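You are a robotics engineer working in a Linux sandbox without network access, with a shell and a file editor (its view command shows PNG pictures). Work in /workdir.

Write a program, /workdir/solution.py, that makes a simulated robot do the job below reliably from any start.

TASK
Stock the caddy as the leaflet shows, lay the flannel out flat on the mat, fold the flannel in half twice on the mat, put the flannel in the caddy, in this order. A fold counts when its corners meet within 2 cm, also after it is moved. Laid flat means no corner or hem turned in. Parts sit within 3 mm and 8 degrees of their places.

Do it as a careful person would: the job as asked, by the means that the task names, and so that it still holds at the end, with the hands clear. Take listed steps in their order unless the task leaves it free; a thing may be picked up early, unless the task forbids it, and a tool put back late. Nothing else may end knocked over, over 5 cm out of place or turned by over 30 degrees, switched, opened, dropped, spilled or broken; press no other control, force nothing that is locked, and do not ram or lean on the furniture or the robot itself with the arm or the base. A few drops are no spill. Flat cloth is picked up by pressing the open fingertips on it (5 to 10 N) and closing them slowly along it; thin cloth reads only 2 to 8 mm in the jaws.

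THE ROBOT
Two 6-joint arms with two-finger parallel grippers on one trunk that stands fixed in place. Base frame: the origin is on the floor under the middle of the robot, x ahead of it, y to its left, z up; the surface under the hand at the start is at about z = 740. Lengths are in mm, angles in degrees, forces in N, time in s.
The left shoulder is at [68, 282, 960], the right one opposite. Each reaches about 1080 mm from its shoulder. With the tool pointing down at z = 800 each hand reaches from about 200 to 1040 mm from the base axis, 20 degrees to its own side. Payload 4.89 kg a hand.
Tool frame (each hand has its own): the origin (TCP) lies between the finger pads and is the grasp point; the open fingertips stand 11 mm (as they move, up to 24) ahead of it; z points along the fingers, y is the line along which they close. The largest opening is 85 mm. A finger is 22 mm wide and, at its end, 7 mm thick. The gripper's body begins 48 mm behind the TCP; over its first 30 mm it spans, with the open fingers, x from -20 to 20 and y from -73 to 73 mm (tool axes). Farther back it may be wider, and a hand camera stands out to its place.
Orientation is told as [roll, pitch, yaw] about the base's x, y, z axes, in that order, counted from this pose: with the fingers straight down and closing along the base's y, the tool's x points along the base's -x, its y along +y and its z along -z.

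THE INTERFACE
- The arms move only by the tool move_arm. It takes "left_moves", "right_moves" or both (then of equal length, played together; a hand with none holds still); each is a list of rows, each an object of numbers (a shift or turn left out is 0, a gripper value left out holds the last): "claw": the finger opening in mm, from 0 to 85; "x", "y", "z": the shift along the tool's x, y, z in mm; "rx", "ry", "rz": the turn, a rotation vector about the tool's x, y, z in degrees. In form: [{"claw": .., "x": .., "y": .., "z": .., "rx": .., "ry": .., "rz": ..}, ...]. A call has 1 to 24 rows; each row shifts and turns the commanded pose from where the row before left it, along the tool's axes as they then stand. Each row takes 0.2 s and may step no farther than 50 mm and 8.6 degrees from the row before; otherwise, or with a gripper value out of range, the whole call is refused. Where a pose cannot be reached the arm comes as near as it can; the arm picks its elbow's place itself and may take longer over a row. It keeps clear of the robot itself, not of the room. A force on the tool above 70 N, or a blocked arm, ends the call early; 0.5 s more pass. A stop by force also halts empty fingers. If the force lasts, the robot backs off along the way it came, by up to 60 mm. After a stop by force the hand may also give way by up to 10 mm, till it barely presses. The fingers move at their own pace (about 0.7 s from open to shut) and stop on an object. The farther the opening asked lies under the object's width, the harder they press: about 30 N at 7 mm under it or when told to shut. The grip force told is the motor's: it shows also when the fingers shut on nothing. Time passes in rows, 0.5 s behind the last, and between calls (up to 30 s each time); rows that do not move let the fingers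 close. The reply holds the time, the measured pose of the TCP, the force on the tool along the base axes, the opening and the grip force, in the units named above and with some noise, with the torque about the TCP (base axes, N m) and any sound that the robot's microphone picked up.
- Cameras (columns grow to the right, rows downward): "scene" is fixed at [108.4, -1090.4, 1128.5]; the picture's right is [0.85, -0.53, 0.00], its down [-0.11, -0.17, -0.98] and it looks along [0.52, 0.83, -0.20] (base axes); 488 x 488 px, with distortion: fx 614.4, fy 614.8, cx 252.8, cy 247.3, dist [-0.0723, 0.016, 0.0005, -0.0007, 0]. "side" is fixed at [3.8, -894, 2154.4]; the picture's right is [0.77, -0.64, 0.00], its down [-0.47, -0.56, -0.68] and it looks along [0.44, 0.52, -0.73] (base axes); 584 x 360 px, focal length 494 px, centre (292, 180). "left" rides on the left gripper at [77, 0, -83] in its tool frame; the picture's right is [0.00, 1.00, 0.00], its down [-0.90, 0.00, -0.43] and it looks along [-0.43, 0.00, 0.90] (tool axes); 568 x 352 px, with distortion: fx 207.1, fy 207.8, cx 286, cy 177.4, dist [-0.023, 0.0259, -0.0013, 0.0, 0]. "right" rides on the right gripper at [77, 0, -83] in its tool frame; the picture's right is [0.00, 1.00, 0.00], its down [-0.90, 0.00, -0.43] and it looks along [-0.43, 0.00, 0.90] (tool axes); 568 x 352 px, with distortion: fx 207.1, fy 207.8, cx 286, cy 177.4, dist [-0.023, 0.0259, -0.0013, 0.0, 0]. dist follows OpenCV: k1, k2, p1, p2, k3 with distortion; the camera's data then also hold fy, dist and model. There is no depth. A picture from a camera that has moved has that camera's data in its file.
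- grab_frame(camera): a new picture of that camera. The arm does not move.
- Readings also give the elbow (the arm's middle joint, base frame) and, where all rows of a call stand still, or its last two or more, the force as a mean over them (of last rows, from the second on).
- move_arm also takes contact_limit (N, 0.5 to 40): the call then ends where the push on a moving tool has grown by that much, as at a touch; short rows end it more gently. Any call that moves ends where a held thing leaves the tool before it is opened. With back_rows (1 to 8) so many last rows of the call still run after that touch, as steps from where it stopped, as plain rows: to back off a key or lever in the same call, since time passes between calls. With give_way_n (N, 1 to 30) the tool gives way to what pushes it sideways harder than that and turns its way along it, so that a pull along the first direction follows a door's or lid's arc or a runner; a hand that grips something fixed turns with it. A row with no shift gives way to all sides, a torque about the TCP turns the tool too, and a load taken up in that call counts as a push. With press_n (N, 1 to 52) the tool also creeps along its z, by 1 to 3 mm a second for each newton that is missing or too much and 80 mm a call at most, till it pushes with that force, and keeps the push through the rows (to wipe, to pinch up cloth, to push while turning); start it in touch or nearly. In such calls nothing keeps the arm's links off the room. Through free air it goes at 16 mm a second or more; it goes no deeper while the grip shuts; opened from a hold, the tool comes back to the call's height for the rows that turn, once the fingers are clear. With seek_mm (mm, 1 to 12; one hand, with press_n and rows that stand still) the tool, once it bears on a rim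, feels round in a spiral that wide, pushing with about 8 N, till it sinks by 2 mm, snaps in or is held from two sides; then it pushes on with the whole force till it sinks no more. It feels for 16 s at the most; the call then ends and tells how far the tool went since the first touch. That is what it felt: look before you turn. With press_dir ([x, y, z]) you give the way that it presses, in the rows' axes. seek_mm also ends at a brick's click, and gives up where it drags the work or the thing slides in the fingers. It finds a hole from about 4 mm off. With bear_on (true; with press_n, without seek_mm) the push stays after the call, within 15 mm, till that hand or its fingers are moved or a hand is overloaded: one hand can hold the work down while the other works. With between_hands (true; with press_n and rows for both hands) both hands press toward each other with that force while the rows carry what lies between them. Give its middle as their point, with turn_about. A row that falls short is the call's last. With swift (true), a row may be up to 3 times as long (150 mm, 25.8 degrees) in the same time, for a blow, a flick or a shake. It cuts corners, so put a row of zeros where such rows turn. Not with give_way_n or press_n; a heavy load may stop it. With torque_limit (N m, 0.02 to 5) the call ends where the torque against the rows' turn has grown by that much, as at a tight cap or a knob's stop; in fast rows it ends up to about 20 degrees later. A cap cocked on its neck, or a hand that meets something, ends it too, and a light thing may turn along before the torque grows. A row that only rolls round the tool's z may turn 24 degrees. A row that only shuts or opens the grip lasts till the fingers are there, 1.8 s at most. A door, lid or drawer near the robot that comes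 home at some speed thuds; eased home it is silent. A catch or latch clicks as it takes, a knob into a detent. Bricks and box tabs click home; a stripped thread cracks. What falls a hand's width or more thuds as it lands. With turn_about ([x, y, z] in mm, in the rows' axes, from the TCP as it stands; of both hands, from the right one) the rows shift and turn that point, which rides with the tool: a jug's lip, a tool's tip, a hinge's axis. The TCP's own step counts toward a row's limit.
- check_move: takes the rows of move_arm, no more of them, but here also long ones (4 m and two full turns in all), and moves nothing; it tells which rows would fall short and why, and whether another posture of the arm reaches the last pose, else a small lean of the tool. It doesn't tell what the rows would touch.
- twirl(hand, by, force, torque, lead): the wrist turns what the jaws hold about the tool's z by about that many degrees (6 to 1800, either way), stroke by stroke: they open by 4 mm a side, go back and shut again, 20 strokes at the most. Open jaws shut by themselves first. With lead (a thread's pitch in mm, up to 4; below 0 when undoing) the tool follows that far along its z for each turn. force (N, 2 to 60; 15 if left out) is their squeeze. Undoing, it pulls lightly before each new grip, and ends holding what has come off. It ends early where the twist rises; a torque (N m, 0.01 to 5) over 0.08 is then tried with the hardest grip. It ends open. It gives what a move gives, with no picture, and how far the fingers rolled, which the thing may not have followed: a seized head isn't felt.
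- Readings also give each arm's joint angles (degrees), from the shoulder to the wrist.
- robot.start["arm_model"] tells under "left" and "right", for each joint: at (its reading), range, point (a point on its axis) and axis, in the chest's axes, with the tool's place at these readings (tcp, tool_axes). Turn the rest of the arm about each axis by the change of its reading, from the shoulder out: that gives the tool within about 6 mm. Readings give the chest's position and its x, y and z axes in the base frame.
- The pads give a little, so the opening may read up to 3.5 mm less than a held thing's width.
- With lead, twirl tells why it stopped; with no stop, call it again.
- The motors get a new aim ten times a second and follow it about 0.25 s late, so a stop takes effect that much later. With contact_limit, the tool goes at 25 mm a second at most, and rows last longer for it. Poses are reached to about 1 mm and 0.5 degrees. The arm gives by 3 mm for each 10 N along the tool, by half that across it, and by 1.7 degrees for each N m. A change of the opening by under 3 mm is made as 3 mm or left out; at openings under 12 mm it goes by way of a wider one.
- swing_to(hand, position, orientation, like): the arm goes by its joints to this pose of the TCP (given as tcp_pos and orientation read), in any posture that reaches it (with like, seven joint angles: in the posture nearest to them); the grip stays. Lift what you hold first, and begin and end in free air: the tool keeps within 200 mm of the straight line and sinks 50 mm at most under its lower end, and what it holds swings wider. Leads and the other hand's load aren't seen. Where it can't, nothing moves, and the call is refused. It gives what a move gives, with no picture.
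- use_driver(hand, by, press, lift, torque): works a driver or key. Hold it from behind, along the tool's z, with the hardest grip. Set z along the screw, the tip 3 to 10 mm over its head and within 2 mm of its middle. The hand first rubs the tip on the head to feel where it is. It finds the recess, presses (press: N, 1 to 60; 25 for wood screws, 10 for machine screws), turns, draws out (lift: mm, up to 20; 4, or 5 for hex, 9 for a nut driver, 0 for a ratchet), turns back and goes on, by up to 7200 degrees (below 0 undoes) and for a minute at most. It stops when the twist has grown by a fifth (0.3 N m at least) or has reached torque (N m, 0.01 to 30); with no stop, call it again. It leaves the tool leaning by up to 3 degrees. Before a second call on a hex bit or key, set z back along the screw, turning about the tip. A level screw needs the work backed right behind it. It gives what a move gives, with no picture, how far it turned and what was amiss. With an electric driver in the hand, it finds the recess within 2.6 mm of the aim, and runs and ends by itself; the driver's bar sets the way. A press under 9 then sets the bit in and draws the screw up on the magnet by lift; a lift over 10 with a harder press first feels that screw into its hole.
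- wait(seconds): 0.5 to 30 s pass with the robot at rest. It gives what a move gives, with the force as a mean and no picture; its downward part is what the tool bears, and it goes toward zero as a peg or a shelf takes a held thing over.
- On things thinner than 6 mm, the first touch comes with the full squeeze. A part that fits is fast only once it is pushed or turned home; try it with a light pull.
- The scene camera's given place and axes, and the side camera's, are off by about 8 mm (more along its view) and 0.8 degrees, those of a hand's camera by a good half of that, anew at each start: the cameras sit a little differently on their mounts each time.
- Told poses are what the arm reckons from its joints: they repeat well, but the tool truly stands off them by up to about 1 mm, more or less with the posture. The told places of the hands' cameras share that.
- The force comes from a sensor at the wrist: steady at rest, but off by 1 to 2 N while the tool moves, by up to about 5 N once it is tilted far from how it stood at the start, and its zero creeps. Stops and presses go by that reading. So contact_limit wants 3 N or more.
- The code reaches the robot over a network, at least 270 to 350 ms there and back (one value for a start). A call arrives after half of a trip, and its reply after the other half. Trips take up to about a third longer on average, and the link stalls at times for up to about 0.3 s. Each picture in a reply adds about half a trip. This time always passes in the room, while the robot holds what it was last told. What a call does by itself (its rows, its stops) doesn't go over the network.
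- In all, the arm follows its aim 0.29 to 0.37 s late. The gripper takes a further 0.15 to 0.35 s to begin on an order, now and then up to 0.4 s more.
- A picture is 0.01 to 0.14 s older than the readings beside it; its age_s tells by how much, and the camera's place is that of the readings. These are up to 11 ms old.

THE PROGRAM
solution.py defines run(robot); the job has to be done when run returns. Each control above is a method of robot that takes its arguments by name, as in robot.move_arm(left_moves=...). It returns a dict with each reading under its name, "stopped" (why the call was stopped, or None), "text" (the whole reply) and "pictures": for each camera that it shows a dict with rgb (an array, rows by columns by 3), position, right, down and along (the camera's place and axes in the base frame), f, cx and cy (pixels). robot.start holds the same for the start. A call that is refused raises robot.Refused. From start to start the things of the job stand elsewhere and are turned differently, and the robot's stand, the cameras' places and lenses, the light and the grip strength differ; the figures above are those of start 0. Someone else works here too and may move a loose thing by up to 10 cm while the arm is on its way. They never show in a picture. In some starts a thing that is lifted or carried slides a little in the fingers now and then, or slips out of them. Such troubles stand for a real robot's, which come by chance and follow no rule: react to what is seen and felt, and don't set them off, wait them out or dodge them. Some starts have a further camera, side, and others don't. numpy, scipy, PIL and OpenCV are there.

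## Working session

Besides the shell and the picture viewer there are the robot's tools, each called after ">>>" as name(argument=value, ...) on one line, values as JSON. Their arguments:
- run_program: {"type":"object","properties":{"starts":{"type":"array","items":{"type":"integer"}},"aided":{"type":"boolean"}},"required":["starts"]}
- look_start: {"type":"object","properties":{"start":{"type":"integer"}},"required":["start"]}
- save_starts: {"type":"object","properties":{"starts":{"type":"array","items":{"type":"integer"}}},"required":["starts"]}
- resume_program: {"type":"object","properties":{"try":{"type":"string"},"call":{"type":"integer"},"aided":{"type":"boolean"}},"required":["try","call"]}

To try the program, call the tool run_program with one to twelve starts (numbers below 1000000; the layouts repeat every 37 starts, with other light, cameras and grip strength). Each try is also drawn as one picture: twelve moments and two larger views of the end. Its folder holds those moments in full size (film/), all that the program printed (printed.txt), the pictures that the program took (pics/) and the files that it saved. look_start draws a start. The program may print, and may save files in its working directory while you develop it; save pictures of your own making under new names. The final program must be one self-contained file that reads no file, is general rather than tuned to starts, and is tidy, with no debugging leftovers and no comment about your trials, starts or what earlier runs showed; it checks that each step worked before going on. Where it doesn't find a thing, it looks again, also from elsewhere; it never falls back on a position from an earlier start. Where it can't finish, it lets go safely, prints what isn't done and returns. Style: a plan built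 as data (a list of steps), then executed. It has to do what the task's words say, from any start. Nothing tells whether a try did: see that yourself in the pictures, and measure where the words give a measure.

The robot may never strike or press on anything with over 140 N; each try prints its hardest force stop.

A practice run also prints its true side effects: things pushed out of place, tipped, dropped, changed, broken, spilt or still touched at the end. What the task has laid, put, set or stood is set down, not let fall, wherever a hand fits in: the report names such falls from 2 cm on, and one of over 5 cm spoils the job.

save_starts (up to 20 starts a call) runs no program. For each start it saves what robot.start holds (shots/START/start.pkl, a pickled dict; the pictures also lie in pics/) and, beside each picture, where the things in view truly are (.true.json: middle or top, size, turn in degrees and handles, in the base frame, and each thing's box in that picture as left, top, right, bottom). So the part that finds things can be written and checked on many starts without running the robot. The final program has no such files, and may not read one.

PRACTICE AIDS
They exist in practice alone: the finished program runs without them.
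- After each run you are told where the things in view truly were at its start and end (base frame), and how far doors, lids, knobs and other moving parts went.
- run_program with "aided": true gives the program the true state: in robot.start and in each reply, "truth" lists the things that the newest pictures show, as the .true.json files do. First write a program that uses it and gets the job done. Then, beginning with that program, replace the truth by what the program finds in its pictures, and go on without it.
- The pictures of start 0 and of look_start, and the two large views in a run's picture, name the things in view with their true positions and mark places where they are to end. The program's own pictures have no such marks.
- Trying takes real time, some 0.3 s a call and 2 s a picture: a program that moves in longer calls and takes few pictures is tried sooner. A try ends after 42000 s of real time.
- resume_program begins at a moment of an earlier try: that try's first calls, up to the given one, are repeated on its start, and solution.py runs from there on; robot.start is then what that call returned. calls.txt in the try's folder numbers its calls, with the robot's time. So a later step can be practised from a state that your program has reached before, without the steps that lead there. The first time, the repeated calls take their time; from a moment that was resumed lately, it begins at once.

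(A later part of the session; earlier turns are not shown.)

```bash
cd /workdir && ls -la . src dev | head -100 && cat src/a_core.py
```

```text
.:
total 84
drwxr-xr-x 10 agent agent  4096 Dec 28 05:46 .
drwxr-xr-x 22 root  root   4096 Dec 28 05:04 ..
drwxr-xr-x  2 agent agent  4096 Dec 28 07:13 __pycache__
drwxr-xr-x  2 agent agent  4096 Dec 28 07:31 dev
drwxr-xr-x  2 agent agent  4096 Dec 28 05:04 pics
drwxr-xr-x 38 agent agent  4096 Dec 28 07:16 runs
drwxr-xr-x 29 agent agent  4096 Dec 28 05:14 shots
-rw-r--r--  1 agent agent 41262 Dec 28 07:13 solution.py
drwxr-xr-x  2 agent agent  4096 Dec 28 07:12 src
drwxr-xr-x  3 agent agent  4096 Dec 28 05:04 start0
drwxr-xr-x  2 agent agent  4096 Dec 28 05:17 v

dev:
total 112
drwxr-xr-x  2 agent agent 4096 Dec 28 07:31 .
drwxr-xr-x 10 agent agent 4096 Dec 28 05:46 ..
-rw-r--r--  1 agent agent 3733 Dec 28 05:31 base0.py
-rwxr-xr-x  1 agent agent   91 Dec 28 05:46 build.sh
-rw-r--r--  1 agent agent  654 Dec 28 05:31 cam.py
-rw-r--r--  1 agent agent 7022 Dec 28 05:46 exp1.py
-rw-r--r--  1 agent agent 1770 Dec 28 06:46 exp2.py
-rw-r--r--  1 agent agent  491 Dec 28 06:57 exp3.py
-rw-r--r--  1 agent agent  350 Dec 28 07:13 exp4.py
-rw-r--r--  1 agent agent  899 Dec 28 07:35 lib.py
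-rw-r--r--  1 agent agent    0 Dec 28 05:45 log.txt
-rw-r--r--  1 agent agent  762 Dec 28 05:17 mont.py
-rw-r--r--  1 agent agent 1178 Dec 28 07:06 mounts.pkl
-rw-r--r--  1 agent agent  831 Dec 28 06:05 pm.py
-rw-r--r--  1 agent agent  675 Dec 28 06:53 pz.py
-rw-r--r--  1 agent agent  994 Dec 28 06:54 t1.py
-rw-r--r--  1 agent agent 1389 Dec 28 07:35 t10.py
-rw-r--r--  1 agent agent 1368 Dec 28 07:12 t11.py
-rw-r--r--  1 agent agent 1984 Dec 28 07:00 t2.py
-rw-r--r--  1 agent agent 1659 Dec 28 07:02 t3.py
-rw-r--r--  1 agent agent  732 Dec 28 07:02 t4.py
-rw-r--r--  1 agent agent  886 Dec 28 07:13 t5.py
-rw-r--r--  1 agent agent 2153 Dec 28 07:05 t6.py
-rw-r--r--  1 agent agent  910 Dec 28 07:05 t7.py
-rw-r--r--  1 agent agent 1405 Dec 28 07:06 t8.py
-rw-r--r--  1 agent agent 1060 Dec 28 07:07 t9.py
-rw-r--r--  1 agent agent 2365 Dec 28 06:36 xc.py
-rw-r--r--  1 agent agent  435 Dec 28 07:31 zc.py

src:
total 64
drwxr-xr-x  2 agent agent  4096 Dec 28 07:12 .
drwxr-xr-x 10 agent agent  4096 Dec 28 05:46 ..
-rw-r--r--  1 agent agent 14208 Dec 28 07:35 a_core.py
-rw-r--r--  1 agent agent  7215 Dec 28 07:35 b_fit.py
-rw-r--r--  1 agent agent  2393 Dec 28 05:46 c_see.py
-rw-r--r--  1 agent agent 15452 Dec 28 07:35 d_bench.py
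-rw-r--r--  1 agent agent 11601 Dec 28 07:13 e_stock.py
"""Stock the polishing caddy, then spread the flannel, fold it twice and put it in the caddy.

Lengths are in mm, angles in degrees, places in the base frame. A hand's pose is the vector
[x, y, z, lean_x, lean_y, yaw]: the tool is turned by yaw about the vertical and then leant, so
that the fingers point toward (lean_x, lean_y) by as many degrees as that vector is long.
"""
import copy
import itertools
from functools import cached_property, lru_cache
from typing import NamedTuple
import pickle, time  #D

import cv2
import numpy as np
from scipy import ndimage, optimize
from scipy.spatial.transform import Rotation

HANDS = ("left", "right")
UP = np.array([0.0, 0.0, 1.0])
TOOL_DOWN = np.diag([-1.0, 1.0, -1.0])
PAD_WIDTH = 22.0
_LOG = open("log.txt", "w")  #D
_PICS = []  #D
np.set_printoptions(precision=1, suppress=True, linewidth=200)  #D
def log(*a):  #D
    print(*[round(float(x), 2) if isinstance(x, (float, np.floating)) else x for x in a], file=_LOG); _LOG.flush()  #D


class Failed(Exception):
    """A step could not be done."""


# ---------------------------------------------------------------- geometry

def heading(angle):
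    return np.array([np.cos(np.radians(angle)), np.sin(np.radians(angle))])


def bearing(vector):
    return float(np.degrees(np.arctan2(vector[1], vector[0])))


def wrap(angle, period=360.0):
    return (angle + period / 2) % period - period / 2


def norm(vector):
    return np.linalg.norm(vector, axis=-1)


def unit(vector):
    return np.asarray(vector, float) / max(norm(vector), 1e-9)


def across(vector):
    """The plane vector turned a quarter turn to the left."""
    return np.array([-vector[1], vector[0]])


def at_height(point, z):
    return np.array([point[0], point[1], z], float)


def pose(point, yaw=0.0, lean=(0.0, 0.0)):
    return np.array([*point[:3], *lean, yaw], float)


def shifted(q, offset):
    return q + np.array([*offset, 0.0, 0.0, 0.0])


def at_least(q, z):
    return shifted(q, max(0.0, z - q[2]) * UP)


def lean_matrix(lean):
    return Rotation.from_rotvec([lean[1], -lean[0], 0.0], degrees=True).as_matrix()


def tool_axes(q):
    return lean_matrix(q[3:5]) @ turn_matrix("z", q[5]) @ TOOL_DOWN


def turn_matrix(axis, angle):
    return Rotation.from_euler(axis, angle, degrees=True).as_matrix()


def frame(point, axes=np.eye(3)):
    return np.block([[axes, np.array(point, float)[:, None]], [np.zeros((1, 3)), np.ones((1, 1))]])


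def level_frame(place, z=0.0):
    """The frame at a place [x, y, yaw] of the table."""
    return frame(at_height(place, z), turn_matrix("z", place[2]))


def carried(matrix, points):
    return np.asarray(points, float) @ matrix[:3, :3].T + matrix[:3, 3]


def pose_of(tool):
    """The pose of a hand whose tool has this frame."""
    lean = unit(tool[:2, 2]) * np.degrees(np.arccos(np.clip(-tool[2, 2], -1, 1)))
    return pose(tool[:3, 3], bearing((lean_matrix(lean).T @ tool[:3, :3] @ TOOL_DOWN)[:, 0]), lean)


def tip_ahead(opening):
    """How far the fingertips stand ahead of the TCP; the linkage swings them forward as they shut."""
    return np.sqrt(57.15 ** 2 - (opening / 2 - 5.1) ** 2) - 32.8


# ---------------------------------------------------------------- the arms

SIDE = {"left": 1.0, "right": -1.0}
UPPER_ARM, FOREARM, WRIST_SIDE, WRIST_AHEAD, WRIST_TO_TCP = 425.0, 392.0, 134.0, 100.0, 242.0


def shoulder(hand):
    return np.array([60.0, 420.0 * SIDE[hand], 960.0])


class Posture:
    """Where the joints of an arm lie for a pose of its hand."""

    def __init__(self, hand, q):
        axes, base, side = tool_axes(q), shoulder(hand), SIDE[hand]
        self.wrist = q[:3] - WRIST_TO_TCP * axes[:, 2]
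        flat = (self.wrist - base)[:2]
        self.azimuth = bearing(flat) + side * np.degrees(np.arcsin(min(1.0, WRIST_SIDE / norm(flat))))
        ahead, normal = at_height(heading(self.azimuth), 0), at_height(heading(self.azimuth + 90), 0)
        link = np.cross(axes[:, 2], normal)
        self.regular = norm(link)
        link = unit(link)
        self.inner_wrist = self.wrist - WRIST_AHEAD * link
        self.forearm_end = self.inner_wrist + side * WRIST_SIDE * normal
        out, rise = (self.forearm_end - base) @ ahead, self.forearm_end[2] - base[2]
        span = np.hypot(out, rise)
        self.spare = min(UPPER_ARM + FOREARM - span, span - 200.0)
        cosine = (UPPER_ARM ** 2 + span ** 2 - FOREARM ** 2) / (2 * UPPER_ARM * span)
        lift = np.arctan2(rise, out) + np.arccos(np.clip(cosine, -1, 1))
        self.elbow = base + UPPER_ARM * (np.cos(lift) * ahead + np.sin(lift) * UP)
        self.roll = np.degrees(np.arctan2(np.cross(-link, axes[:, 0]) @ axes[:, 2], -link @ axes[:, 0]))
        self.roll += 360 * np.round((self.azimuth - q[5] - self.roll) / 360)

    def fine(self, spare=10.0):
        return self.spare >= spare and abs(self.roll) <= 170 and self.regular > 0.3


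def leant_to_reach(hand, point, yaw, toward=None, least=0.0, most=80.0):
    """The pose at this point with the smallest lean (outward, or along the bearing toward) that the arm reaches."""
    if toward is None:
        toward = bearing(point - shoulder(hand))
    for tilt in np.arange(least, most + 0.1, 2.0):
        q = pose(point, yaw, tilt * heading(toward))
        if Posture(hand, q).spare >= 10:
            break
    return q


# ---------------------------------------------------------------- pictures

class View:
    """A picture of a hand's camera, with the camera's frame and lens and with the frame and opening of the hand."""

    def __init__(self, data, hand, tool, opening):
        self.rgb, self.hand, self.tool, self.opening = data["rgb"].astype(np.float32), hand, tool, opening
        self.told = frame(data["position"], Rotation.from_matrix(np.column_stack([data["right"], data["down"], data["along"]])).as_matrix())
        self.lens = np.array([[data["f"], 0, data["cx"]], [0, data.get("fy", data["f"]), data["cy"]], [0, 0, 1]], float)
        self.dist = np.array(data.get("dist", np.zeros(5)), float)
        self.mount(np.zeros(6))

    @cached_property
    def tones(self):
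        """For each pixel: log red over green, log blue over green, and log green."""
        red, green, blue = np.moveaxis(np.log(cv2.GaussianBlur(self.rgb, (0, 0), 0.6) + 2), -1, 0)
        return np.stack([red - green, blue - green, green], -1)

    def mount(self, error):
        """Correct the told place by the shift and the turn with which the camera sits on its mount."""
        self.position = carried(self.told, error[:3])
        self.axes = self.told[:3, :3] @ Rotation.from_rotvec(error[3:], degrees=True).as_matrix()

    def shows(self, points):
        """Which of the points lie within the picture and not behind the fingers."""
        pixels = self.project(points)
        inside = (pixels > 4).all(-1) & (pixels < np.array(self.rgb.shape[1::-1]) - 5).all(-1)
        eye, ray = (self.position - self.tool[:3, 3]) @ self.tool[:3, :3], (np.asarray(points, float) - self.position) @ self.tool[:3, :3]
        _, y, z = np.moveaxis(eye + ray * (eye[0] - PAD_WIDTH / 2) / np.maximum(-ray[..., :1], 1e-6), -1, 0)
        behind = tip_ahead(self.opening) + 4 - z
        between = (np.abs(y) < 0.85 * self.opening / 2 - 3) & (z > -35)
        return inside & ((behind < 0) | between | (np.abs(y) > self.opening / 2 + 14 + behind))

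    def project(self, points):
        """Pixels of the points; far outside the picture for those that the camera cannot see."""
        local = (np.asarray(points, float) - self.position) @ self.axes
        depth = np.maximum(local[..., 2], 1e-3)
        x, y = local[..., 0] / depth, local[..., 1] / depth
        r2 = np.minimum(x * x + y * y, 4.0)
        k1, k2, p1, p2, k3 = self.dist
        gain = 1 + r2 * (k1 + r2 * (k2 + r2 * k3))
        u = x * gain + 2 * p1 * x * y + p2 * (r2 + 2 * x * x)
        v = y * gain + p1 * (r2 + 2 * y * y) + 2 * p2 * x * y
        pixels = np.stack([u, v], -1) * self.lens.diagonal()[:2] + self.lens[:2, 2]
        return np.where(r2[..., None] < 4.0, pixels, -1000.0)

    def rays(self, pixels):
        pixels = np.asarray(pixels, float)
        ideal = cv2.undistortPoints(pixels.reshape(-1, 1, 2), self.lens, self.dist).reshape(-1, 2)
        rays = np.column_stack([ideal, np.ones(len(ideal))]) @ self.axes.T
        return (rays / norm(rays)[:, None]).reshape(*pixels.shape[:-1], 3)

    def on_plane(self, pixels, point, normal=UP):
        rays = self.rays(pixels)
        return self.position + rays * (((point - self.position) @ normal) / (rays @ normal))[..., None]

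    def sample(self, image, points, outside=0.0):
        """The image's values at the pixels where a two-dimensional array of points appears."""
        pixels = self.project(points).astype(np.float32)
        return cv2.remap(image.astype(np.float32), pixels[..., 0], pixels[..., 1], cv2.INTER_LINEAR,
                         borderMode=cv2.BORDER_CONSTANT, borderValue=(outside,) * 3)


def triangulate(views, points):
    """The place where the lines of sight through one point per view meet, and the widest miss."""
    rejections = [np.eye(3) - np.outer(d, d) for d in (unit(p - v.position) for v, p in zip(views, points))]
    place = np.linalg.solve(sum(rejections), sum(r @ v.position for r, v in zip(rejections, views)))
    return place, max(norm(r @ (place - v.position)) for r, v in zip(rejections, views))


# ---------------------------------------------------------------- the robot

class Rig:
    """The robot, driven by poses in the base frame."""

    def __init__(self, robot):
        self.robot = robot
        self.reading = robot.start
        self.aim = {hand: self.pose(hand) for hand in HANDS}
        self.mounts = {hand: np.zeros(6) for hand in HANDS}
        self.eyes = {}

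    def tool(self, hand):
        axes = Rotation.from_euler("xyz", self.reading[hand + "_orientation"], degrees=True).as_matrix() @ TOOL_DOWN
        return frame(self.reading[hand + "_tcp_pos"], axes)

    def pose(self, hand, tool=None):
        q = pose_of(self.tool(hand) if tool is None else tool)
        roll = -SIDE[hand] * self.reading[hand + "_joint angles"][6]
        q[5] += 360 * np.round((Posture(hand, q).roll - roll) / 360)
        return q

    def opening(self, hand):
        return self.reading[hand + "_opening"]

    def force(self, hand):
        return np.array(self.reading[hand + "_ft_force"], float)

    def send(self, rows, **options):
        """One call of move_arm; returns why it was stopped, or None."""
        t0 = time.time()  #D
        self.reading = self.robot.move_arm(**{hand + "_moves": moves for hand, moves in rows.items()}, **options)
        log("   t", self.reading["t"], "w", round(time.time() - t0), "n", len(list(rows.values())[0]), options or "", (self.reading["stopped"] or "")[:150], *[f"{h[0].upper()} {self.pose(h)} F{self.force(h)} o{self.opening(h)} g{self.reading[h + '_grasp_force']}" for h in rows])  #D
        return self.reading["stopped"]

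    def move(self, paths, step=45.0, turn=8.0, claw=None, **options):
        """Lead the hands together through their lists of poses; returns why they were stopped, or None."""
        paths = {hand: np.vstack([self.aim[hand], path]) for hand, path in paths.items()}
        legs = np.array([np.diff(path, axis=0) for path in paths.values()])
        counts = np.maximum(norm(legs[..., :3]) / step, norm(legs[..., 3:]) / turn).max(axis=0)
        counts = np.maximum(np.ceil(counts - 1e-6), 1).astype(int)
        marks = np.concatenate([[0]] + [leg + np.arange(1, n + 1) / n for leg, n in enumerate(counts)])
        rows = {}
        for hand, path in paths.items():
            poses = np.column_stack([np.interp(marks, np.arange(len(path)), column) for column in path.T])
            rows[hand] = [row_between(a, b) for a, b in zip(poses, poses[1:])]
            if claw and hand in claw:
                rows[hand][0]["claw"] = float(claw[hand])
        calls = int(np.ceil((len(marks) - 1) / 24))
        size = int(np.ceil((len(marks) - 1) / calls))
        for first in range(0, len(marks) - 1, size):
            stopped = self.send({hand: moves[first:first + size] for hand, moves in rows.items()}, **options)
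            if stopped:
                break
        for hand, path in paths.items():
            now = self.pose(hand)
            astray = norm((now - path[-1])[:3]) > 5 or norm((now - path[-1])[3:]) > 2
            if astray and not stopped: log("   ASTRAY", hand, path[-1], [l for l in self.reading["text"].split("\n") if ":" not in l[:25]])  #D
            self.aim[hand] = now if stopped or astray or "press_n" in options else path[-1]
        return stopped

    def grip(self, openings, **options):
        """Take the jaws through their lists of openings while the arms stand still."""
        stopped = self.send({hand: [{"claw": float(w)} for w in widths] for hand, widths in openings.items()}, **options)
        if stopped or options:
            self.aim.update({hand: self.pose(hand) for hand in openings})
        return stopped

    def look(self, camera):
        reply = self.robot.grab_frame(camera=camera)
        hand = camera if camera in HANDS else "left"
        view = View(reply["pictures"][camera], hand, self.tool(hand), self.opening(hand))
        view.mount(self.mounts.get(camera, np.zeros(6)))
        if camera in self.eyes:
            view.tool = view.told @ np.linalg.inv(self.eyes[hand])
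            self.aim[hand] = self.pose(hand, view.tool)
        view.index = len(_PICS); _PICS.append(dict(reply["pictures"][camera], cam=camera, mount=self.mounts.get(camera), tool=view.tool, truth=reply.get("truth"), reading={k: v for k, v in self.reading.items() if k.startswith(HANDS) or k == "t"}))  #D
        fl = [t for t in reply.get("truth") or [] if t["name"] == "flannel"]  #D
        log("   pic", view.index, camera, *([np.array(fl[0]["own_corners"]).astype(int).tolist(), fl[0]["top_z"], fl[0]["lies_open"]] if fl else []))  #D
        return view


def row_between(a, b):
    axes = tool_axes(a)
    turn = Rotation.from_matrix(axes.T @ tool_axes(b)).as_rotvec(degrees=True)
    return dict(zip(("x", "y", "z", "rx", "ry", "rz"), map(float, [*axes.T @ (b - a)[:3], *turn])))
```

```bash
cd /workdir && cat src/b_fit.py
```

```text
# ---------------------------------------------------------------- fitting shapes to pictures
# A shape is an array with a row for each point on its edges: the point, the edge's direction, the normals of the two
# faces that meet there, and whether the edge shows also when both of them face the camera.

def edge(start, end, spacing, first, second, crease=False):
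    along = np.subtract(end, start)
    count = int(round(norm(along) / spacing))
    points = start + np.outer((np.arange(count) + 0.5) / max(count, 1), along)
    return np.column_stack([points, np.tile([*unit(along), *first, *second, crease], (count, 1))])


def prism(corners, bottom, top, spacing, crease=False):
    """The upright prism over a polygon that runs anticlockwise."""
    ends = np.roll(corners, -1, axis=0)
    normals = [at_height(-across(unit(b - a)), 0) for a, b in zip(corners, ends)]
    edges = []
    for k, (a, b) in enumerate(zip(corners, ends)):
        edges += [edge(at_height(a, top), at_height(b, top), spacing, UP, normals[k], crease),
                  edge(at_height(a, bottom), at_height(b, bottom), spacing, -UP, normals[k]),
                  edge(at_height(a, bottom), at_height(a, top), 1.5 * spacing, normals[k - 1], normals[k])]
    return np.vstack(edges)


def rectangle(middle, size, chamfer):
    x, y = np.array(size) / 2
    return middle + np.array([(x, chamfer - y), (x, y - chamfer), (x - chamfer, y), (chamfer - x, y),
                              (-x, y - chamfer), (-x, chamfer - y), (chamfer - x, -y), (x - chamfer, -y)])


def circle(diameter):
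    return 0.503 * diameter * heading(np.arange(0, 360, 15)).T


def marking(shape):
    """The upper rim of a prism, as a line drawn on a level surface."""
    rim = shape[shape[:, 8] == 1].copy()
    rim[:, 9:12] = -UP
    return rim


def placed(points, place):
    """Plane points given in a thing's own frame, in the base frame."""
    return place[:2] + np.asarray(points, float) @ np.array([heading(place[2]), heading(place[2] + 90)])


class Block(NamedTuple):
    """The room that a thing takes up: an upright box, grown sideways by the rounding."""
    place: np.ndarray
    size: tuple
    top: float
    rounding: float = 0.0
    bottom: float = 0.0

    def local(self, points):
        return (points[..., :2] - self.place[:2]) @ np.array([heading(self.place[2]), heading(self.place[2] + 90)]).T

    def gap(self, points):
        """How far the points lie outside its footprint (negative inside)."""
        beyond = np.abs(self.local(points)) - np.array(self.size) / 2
        return norm(np.maximum(beyond, 0)) + np.minimum(beyond.max(axis=-1), 0) - self.rounding

    def hides(self, eye, points):
        half = np.array(self.size) / 2 + self.rounding
        start = np.concatenate([self.local(points), points[..., 2:]], axis=-1)
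        ray = at_height(self.local(eye), eye[2]) - start + 1e-6
        low, high = (np.array([*-half, self.bottom]) - start) / ray, (np.array([*half, self.top - 0.5]) - start) / ray
        return np.maximum(np.minimum(low, high).max(axis=-1), 0) < np.maximum(low, high).min(axis=-1)


def in_sight(view, points, blocks):
    shown = view.shows(points)
    for block in blocks:
        shown &= ~block.hides(view.position, points)
    return shown


def visible_edges(view, shape, own, blocks):
    """The part of a shape, which stands in the frame own, that shows as edges in this view."""
    toward = carried(np.linalg.inv(own), view.position) - shape[:, :3]
    first, second = ((toward * shape[:, k:k + 3]).sum(axis=1) > 0 for k in (6, 9))
    shape = shape[(first != second) | (first & (shape[:, 12] > 0))]
    return shape[in_sight(view, carried(own, shape[:, :3]), blocks)]


def find_edges(view, shape, own, search):
    """For each edge point: the nearby edge in the picture, the direction across it, and how clear it is (0 to 1)."""
    pixels = view.project(carried(own, shape[:, :3]))
    along = view.project(carried(own, shape[:, :3] + shape[:, 3:6])) - pixels
    crossing = across(along.T).T / np.maximum(norm(along), 1e-9)[:, None]
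    steps = np.arange(-search - 1, search + 1.1, 0.5)
    lines = (pixels[:, None] + steps[:, None] * crossing[:, None]).astype(np.float32)
    colours = cv2.remap(view.rgb, lines[..., 0], lines[..., 1], cv2.INTER_CUBIC)
    slope = ndimage.gaussian_filter1d(colours, 1.5, axis=1, order=1, mode="nearest")
    strength = norm(slope - 0.6 * slope.mean(axis=-1, keepdims=True))
    best = np.clip(np.argmax(strength * np.exp(-0.5 * (steps / search) ** 2), axis=1), 1, len(steps) - 2)
    before, peak, after = (strength[np.arange(len(best)), best + k] for k in (-1, 0, 1))
    offset = steps[best] + 0.5 * np.clip(0.5 * (after - before) / np.maximum(2 * peak - before - after, 1e-6), -1, 1)
    return pixels + offset[:, None] * crossing, crossing, np.clip(peak - 0.6, 0, 1) * (np.abs(offset) < search)


def fit(sights, start, spread, searches, blocks=()):
    """Tune the values until the shapes lie on the pictures' edges; sights(values) lists (view, shape, frame).

    Returns the values and the share of the visible points that met an edge."""
    values, spread = np.array(start, float), np.array(spread, float)

    def misses(trial):
        pixels = np.vstack([view.project(carried(own, shape[:, :3])) for (view, _, own), shape in zip(sights(trial), shown)])
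        return np.clip(((pixels - goals) * crossings).sum(axis=1), -25, 25)

    for search in searches:
        shown = [visible_edges(*sight, blocks) for sight in sights(values)]
        marks = [find_edges(view, shape, own, search) for (view, _, own), shape in zip(sights(values), shown) if len(shape)]
        if sum(map(len, shown)) < 10:
            return values, 0.0
        goals, crossings, weights = map(np.concatenate, zip(*marks))
        values = optimize.least_squares(lambda trial: np.concatenate([weights * misses(trial), (trial - start) / spread]),
                                        values, loss="cauchy", f_scale=search / 4, x_scale=spread, max_nfev=12).x
    return values, np.mean(weights * (np.abs(misses(values)) < 1.0))


class FingerView(View):
    """The mean of a hand's pictures, in which only its fingers stay sharp; places are in the tool's frame."""

    def __init__(self, views):
        self.__dict__.update(vars(views[0]))
        self.rgb = 80 * np.log(np.mean([view.rgb for view in views], axis=0) + 20)
        eyes = np.array([np.linalg.inv(view.tool) @ view.told for view in views])
        self.told = frame(eyes[:, :3, 3].mean(axis=0), Rotation.from_matrix(eyes[:, :3, :3]).mean().as_matrix())

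    def shows(self, points):
        return np.ones(len(points), bool)

    def pads(self):
        """The outline of both finger pads against the background."""
        inner, tip, half = self.opening / 2 - 0.9, tip_ahead(self.opening) - 0.3, 9.4
        lines = (((-half, inner, tip - 27), (-half, inner, tip - 4), 2.0), ((-7.5, inner, tip), (7.5, inner, tip), 1.25),
                 ((half, inner + 1, tip), (half, inner + 2, tip), 0.17))
        return np.vstack([edge(np.multiply(a, mirror), np.multiply(b, mirror), spacing, UP, -UP)
                          for a, b, spacing in lines for mirror in ((1, 1, 1), (1, -1, 1))])
```

```bash
cd /workdir && cat src/d_bench.py
```

```text
# ---------------------------------------------------------------- the things

TABLE = 740.0
MAT_SIZE, MAT_TOP = (376.0, 396.0), TABLE + 2
CADDY_SIZE, WALL_TOP, RACK_TOP, PIN_TOP = (300.0, 236.0), TABLE + 31, TABLE + 27.7, TABLE + 48
TRAY_MIDDLE, TRAY_FLOOR, SOCKET_FLOOR = (-32.0, 0.0), TABLE + 6, TABLE + 8
SLOTS = [(118.0, 94.0), (118.0, 58.0), (118.0, 22.0)]
PINS = [(118.0, -14.0), (118.0, -48.0)]
RECESS = (118.0, -90.0)
TABS = [(u + end, v) for u, v in SLOTS for end in (-22.5, 22.5)]


def caddy_shape(spacing):
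    tray = prism(rectangle((-32, 0), (236, 236), 0.2), TABLE, WALL_TOP, spacing)
    rack = prism(rectangle((118, 0), (64, 236), 0.2), TABLE, RACK_TOP, spacing)
    return np.vstack([tray[tray[:, 0] < 80], rack[rack[:, 0] > 92]])


MAT_SHAPE = prism(rectangle((0, 0), MAT_SIZE, 6), TABLE, MAT_TOP, 20)
CADDY_SHAPE = caddy_shape(14)
RACK_SHAPE = np.vstack([caddy_shape(6), marking(prism(circle(38.4) + RECESS, 0, RACK_TOP, 5))]
                       + [marking(prism(rectangle(tab, (7, 22), 0.2), 0, RACK_TOP, 4)) for tab in TABS])
STANCES = (np.eye(3), turn_matrix("y", 90), turn_matrix("z", 90) @ turn_matrix("x", 90))
LABEL_HALF, LABEL_BAND, LID = 73.0, (-6.0, 12.5), 10.0


class Kind(NamedTuple):
    """A sort of part. Its frame lies in its middle, with z upward when it stands; its tone is relative to the table's."""
    name: str
    size: tuple
    tone: tuple
    seat_level: float

    @property
    def round(self):
        return self.size[0] == self.size[1]

    @property
    def core(self):
        """The stretch of its axis that has the tone."""
        return (self.size[2] / 2 - LID if self is POT else -self.size[2] / 2), self.size[2] / 2

    def extent(self, stance):
        return np.abs(STANCES[stance] @ self.size)

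    def frame(self, place, level, stance=0):
        return level_frame(place, level + self.extent(stance)[2] / 2) @ frame(np.zeros(3), STANCES[stance])

    @lru_cache
    def shape(self):
        outline = circle(self.size[0]) if self.round else rectangle((0, 0), self.size[:2], 1.5)
        shape = prism(outline, *self.core, 4.5, crease=True)
        if self is POT:
            shape[shape[:, 8] == -1, 6:9] = -shape[shape[:, 8] == -1, 9:12]
            body = prism(0.98 * outline, -self.size[2] / 2, self.core[0], 4.5)
            shape = np.vstack([shape, body[body[:, 8] != 1]])
        return shape


STICKS = (Kind("red stick", (30.0, 20.0, 62.0), (0.87, -0.24, -0.47), SOCKET_FLOOR),
          Kind("green stick", (30.0, 20.0, 62.0), (-0.21, -0.55, 0.15), SOCKET_FLOOR),
          Kind("white stick", (30.0, 20.0, 62.0), (0.18, -0.16, 0.65), SOCKET_FLOOR))
DRUM = Kind("felt drum", (26.0, 26.0, 28.0), (0.21, -0.29, 0.54), RACK_TOP)
POT = Kind("polish pot", (36.0, 36.0, 48.0), (0.18, -0.16, -0.55), SOCKET_FLOOR)


class Part:
    """A part: its kind, its seat in the caddy's frame, and where and how it was last seen at rest."""

    def __init__(self, kind, seat):
        self.kind, self.seat, self.seated = kind, seat, False
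        self.place, self.level, self.stance = None, TABLE, 0

    @property
    def frame(self):
        return self.kind.frame(self.place, self.level, self.stance)

    @property
    def block(self):
        size = self.kind.extent(self.stance)
        rounding = size[0] / 2 if self.kind.round and self.stance == 0 else 0.0
        return Block(self.place, size[:2] - 2 * rounding, self.level + size[2], rounding)


# ---------------------------------------------------------------- seeing the things

def likeness(tones, wanted, shade=0.0):
    """How like the wanted tone the tones are (0 to 1); they may be darker by the shade."""
    misses = tones - wanted
    misses[..., 2] -= np.clip(misses[..., 2], -shade, 0)
    return np.exp(-0.5 * ((misses / (np.array([0.06, 0.06, 0.25]) + 0.12 * np.abs(wanted))) ** 2).sum(axis=-1))


def grid(middle, half, cell, z):
    x, y = np.meshgrid(*[c + np.arange(-h, h + 1e-6, cell) for c, h in zip(middle[:2], half)], indexing="ij")
    return np.dstack([x, y, np.full_like(x, z)])


def layers(views, images, points, blocks=()):
    """What each view's image shows at a two-dimensional array of points; NaN where it does not see them."""
    return np.array([np.where(in_sight(view, points, blocks), view.sample(image, points), np.nan) for view, image in zip(views, images)])


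def mean_seen(values, axis=None):
    return np.nansum(values, axis=axis) / (np.isfinite(values).sum(axis=axis) + 0.3)


def contrast(image, inner, outer):
    return cv2.filter2D(image, -1, inner / inner.sum() - outer / outer.sum(), borderType=cv2.BORDER_REPLICATE)


def bare_table(view):
    """The view with a picture that is bright where it shows the blue table top and dark elsewhere."""
    points, blue = grid((800, 50), (200, 550), 8.0, TABLE), view.tones[..., 1] - view.tones[..., 0]
    level = np.percentile(view.sample(blue, points)[view.shows(points)], 92)
    bare = copy.copy(view)
    bare.rgb = np.dstack([np.clip((blue - level + 0.3) / 0.18, 0, 1) * 100] * 3)
    return bare


def footprint(views, size):
    """The rough place of a rectangle of this size that hides the table top; None if there is none."""
    points = grid((850, 100), (380, 700), 4.0, TABLE)
    bare = np.sort(np.nan_to_num(layers(views, [bare_table(view).rgb[..., 0] / 100 for view in views], points)), axis=0)[-2]
    best = (0.5, None)
    for yaw in np.arange(-30.0, 31.0, 2.0):
        gap = Block(np.array([0, 0, yaw]), size, 0).gap(grid((0, 0), (280, 280), 4.0, 0))
        score = contrast(bare, np.abs(gap - 9) < 7, np.abs(gap + 9) < 7)
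        if score.max() > best[0]:
            best = (score.max(), at_height(points.reshape(-1, 3)[score.argmax()], yaw))
    log("footprint", *best)  #D
    return best[1]


def calibrate(views, fingers, mat, caddy):
    """How both cameras sit on their mounts, and the exact places of mat and caddy; None if the pictures do not fit."""
    plain = [bare_table(view) for view in views]
    pads = [(view, view.pads(), np.eye(4)) for view in fingers]

    def sights(values, pictures):
        for view in pictures + fingers:
            view.mount(values[:12].reshape(2, 6)[HANDS.index(view.hand)])
        things = (MAT_SHAPE, level_frame(values[12:15])), (CADDY_SHAPE, level_frame(values[15:]))
        return [(view, *thing) for view in pictures for thing in things]

    spread = [4, 4, 6, 0.5, 0.5, 0.5] * 2 + [10, 10, 3] * 2
    values, _ = fit(lambda trial: sights(trial, plain), np.r_[np.zeros(12), mat, caddy], spread, (20, 12, 6))
    values, _ = fit(lambda trial: sights(trial, views), values, spread, (4, 3))
    values, quality = fit(lambda trial: sights(trial, views) + pads, values, spread, (6, 4, 2.5, 2))
    log("calibration", quality, np.round(values, 2).tolist())  #D
    return (dict(zip(HANDS, values[:12].reshape(2, 6))), values[12:15], values[15:]) if quality > 0.75 else None


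class Bench:
    """What is known of the things on the table."""

    def __init__(self):
        self.mat = self.caddy = None
        self.table_tones = {}
        self.parts = []

    def colours(self, view):
        return view.tones - self.table_tones[view.hand]

    def in_caddy(self, spot):
        return at_height(placed(spot, self.caddy), self.caddy[2])

    def level(self, points):
        """The height of the surface under the points."""
        gaps = [Block(place, size, 0).gap(points) for place, size in ((self.caddy, CADDY_SIZE), (self.mat, MAT_SIZE))]
        return np.select([gaps[0] < 0, gaps[1] < 0], [TRAY_FLOOR, MAT_TOP], TABLE)

    def caddy_blocks(self):
        walls = [((u, 0), (9, 236)) for u in (-145.5, 81.5)] + [((-32, v), (236, 9)) for v in (-113.5, 113.5)]
        return [Block(self.in_caddy((118, 0)), (64, 236), RACK_TOP)] + [Block(self.in_caddy(spot), size, WALL_TOP) for spot, size in walls]

    def part_blocks(self, without):
        return [part.block for part in self.parts if part is not without and part.place is not None]

    def blocks(self, without):
        """What stands in the way of this part."""
        pins = [Block(self.in_caddy(pin), (0, 0), PIN_TOP, 3) for pin in PINS if pin != without.seat]
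        return self.caddy_blocks() + pins + self.part_blocks(without)

    def learn_table(self, views):
        points = grid(self.caddy, (160, 500), 6.0, TABLE)
        for hand in HANDS:
            seen = np.vstack([view.sample(view.tones, points)[view.shows(points)] for view in views if view.hand == hand])
            blue = seen[:, 1] - seen[:, 0]
            self.table_tones[hand] = np.median(seen[blue > np.percentile(blue, 95) - 0.2], axis=0)

    def read_rack(self, views):
        """List the parts in the leaflet's order, each stick with the slot that is marked in its colour."""
        points = np.insert(placed(TABS, self.caddy), 2, RACK_TOP, axis=1).reshape(3, 2, 3)
        marks = np.column_stack([np.nanmedian(layers(views, [self.colours(view)[..., k] for view in views], points), axis=(0, 2)) for k in (0, 1)])
        slots, kinds = optimize.linear_sum_assignment(norm(marks[:, None] - np.array([kind.tone[:2] for kind in STICKS])))
        self.parts = [Part(STICKS[kind], SLOTS[slot]) for slot, kind in zip(slots, kinds)] + [Part(DRUM, pin) for pin in PINS] + [Part(POT, RECESS)]

    def refit_caddy(self, view, blocks, near=None):
        """Fit the caddy where it was last seen; with near, only by its edges round that spot of it."""
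        shape = RACK_SHAPE if near is None else RACK_SHAPE[norm(RACK_SHAPE[:, :2] - near) < 105]
        spread, searches = ((6, 6, 2), (9, 5, 2.5, 2)) if near is None else ((2, 2, 0.5), (3, 2))
        place, quality = fit(lambda trial: [(view, shape, level_frame(trial))], self.caddy, spread, searches, blocks)
        log("caddy", quality, np.round(place, 2).tolist())  #D
        if quality > 0.6:
            self.caddy = place
        return quality > 0.6

    def match(self, part, views, place, stance, search=5):
        """Fit the part near the place: how well outline and colour agree (0 to 1), the place and the level."""
        kind, blocks = part.kind, self.blocks(part)
        level = part.level if part.seated else float(self.level(place))
        spread = (6, 6, 1e-3 if kind.round and stance == 0 else 30)
        place, quality = fit(lambda trial: [(view, kind.shape(), kind.frame(trial, level, stance)) for view in views],
                             place, spread, (search, 3, 2), blocks)
        inside = [(x, y, kind.core[1] - z) for x in (-7, 7) for y in (-6, 6) for z in (2, 0.3 * np.ptp(kind.core))]
        points = carried(kind.frame(place, level, stance), [inside])
        colour = mean_seen(layers(views, [likeness(self.colours(view), kind.tone, 0.6) for view in views], points, blocks))
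        log("   match", kind.name, stance, quality, colour, np.round(place, 1).tolist())  #D
        return quality * (colour > 0.3), place, level

    def refit(self, part, views):
        """Bring the part's place up to date; False if it is not seen there."""
        quality, place, _ = self.match(part, views, part.place, part.stance)
        if quality > 0.55:
            part.place = place
        return quality > 0.55

    def read_label(self, pot, views):
        """Turn the standing pot's frame so that its label faces along -x."""
        angles = np.arange(0.0, 360.0, 2.0)
        rim = np.insert(heading(angles).T, 2, 0, axis=1)
        points = pot.frame[:3, 3] + rim * pot.kind.size[0] / 2 + np.array([-3.0, 3.0, 9.0])[:, None, None] * UP
        white = layers(views, [likeness(self.colours(view), STICKS[2].tone, 0.7) for view in views], points, self.blocks(pot))
        toward = np.array([view.position for view in views])[:, None, None] - points
        weights = np.clip((toward * rim).sum(axis=-1) / norm(toward) - 0.15, 0, 1) / norm(toward) ** 2
        votes = np.nansum(weights * (np.minimum(white, 0.6) - 0.3), axis=(0, 1))
        scores = (np.abs(wrap(angles[:, None] - angles)) < LABEL_HALF) @ votes
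        pot.place[2] = wrap(bearing(heading(angles) @ np.exp((scores - scores.max()) / np.abs(votes).max())) + 180)
        log("   label", pot.place[2])  #D

    def candidates(self, part, views, points, stance):
        """The places among the points where the part's colour fills the room that it would take up, best first."""
        kind, size, solid = part.kind, part.kind.extent(stance), [Block(self.caddy, CADDY_SIZE, RACK_TOP)]
        if stance == 0:
            heights = size[2] / 2 + np.linspace(max(kind.core[0] + 2, 10 - size[2] / 2), kind.core[1] - 2, 2 + 2 * (size[2] > 50))
        else:
            heights, size = size[2] * np.array([0.4, 0.8]), np.array([np.ptp(kind.core), size[1]])
        level, images = self.level(points), [likeness(self.colours(view), kind.tone, 0.6) for view in views]
        filled = np.mean([mean_seen(layers(views, images, points + (level + z)[..., None] * UP, self.caddy_blocks()[:1]), 0) for z in heights], axis=0)
        bare = layers(views, [likeness(self.colours(view), np.zeros(3), 0.8) for view in views], points + TABLE * UP, solid)
        free = np.maximum(np.nan_to_num(bare).max(axis=0), 0.6 * (level > TABLE))
        taken = np.any([block.gap(points) < 6 for block in self.caddy_blocks() + self.part_blocks(part)], axis=0)
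        found, round_about = [], kind.round and stance == 0
        for yaw in np.arange(0.0, 1.0 if round_about else 180.0, 22.5):
            shape = Block(np.array([0, 0, yaw]), *(((0, 0), 0, size[0] / 2) if round_about else (size[:2], 0)))
            gap = shape.gap(grid((0, 0), (51, 51), 3.0, 0))
            ring = np.abs(gap - 11) < 5
            score = contrast(filled, gap < 0, ring) * np.clip(cv2.filter2D(free, -1, ring / ring.sum()) / 0.3 - 0.8, 0, 1) * ~taken
            peaks = (score == ndimage.maximum_filter(score, 11)) & (score > 0.12)
            found += [(value, at_height(point, yaw)) for value, point in zip(score[peaks], points[peaks])]
        best = []
        for value, place in sorted(found, key=lambda item: -item[0]):
            if all(norm((place - other)[:2]) > 20 for other in best) and len(best) < 3:
                best.append(place)
                log("   candidate", kind.name, stance, value, place)  #D
        return best

    def search(self, part, views, middle, half):
        """Look for the part, standing or lying, in this stretch of the table; False if it is not there."""
        kind, points, best = part.kind, grid(middle, half, 3.0, 0.0), (0.55,)
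        for stance in range(2 if kind.round else 3):
            for spot in self.candidates(part, views, points, stance):
                middle = at_height(spot, TABLE + 25)
                nearest = sorted(views, key=lambda view: norm(view.position - middle) + 1e3 * (not view.shows(middle)))[:4]
                turns = (0, 180) if stance and kind is POT else (0,) if kind.round or stance else (0, 45, 90, 135)
                for yaw in spot[2] + np.array(turns):
                    guess = at_height(spot[:2] - np.mean(kind.core) * heading(yaw) * (stance > 0), yaw)
                    best = max(best, (*self.match(part, nearest, guess, stance), stance), key=lambda result: result[0])
                if best[0] > 0.8:
                    break
            if best[0] > 0.8:
                break
        if len(best) > 1:
            _, part.place, part.level, part.stance = best
            if kind is POT and part.stance == 0:
                self.read_label(part, views)
        return len(best) > 1
```

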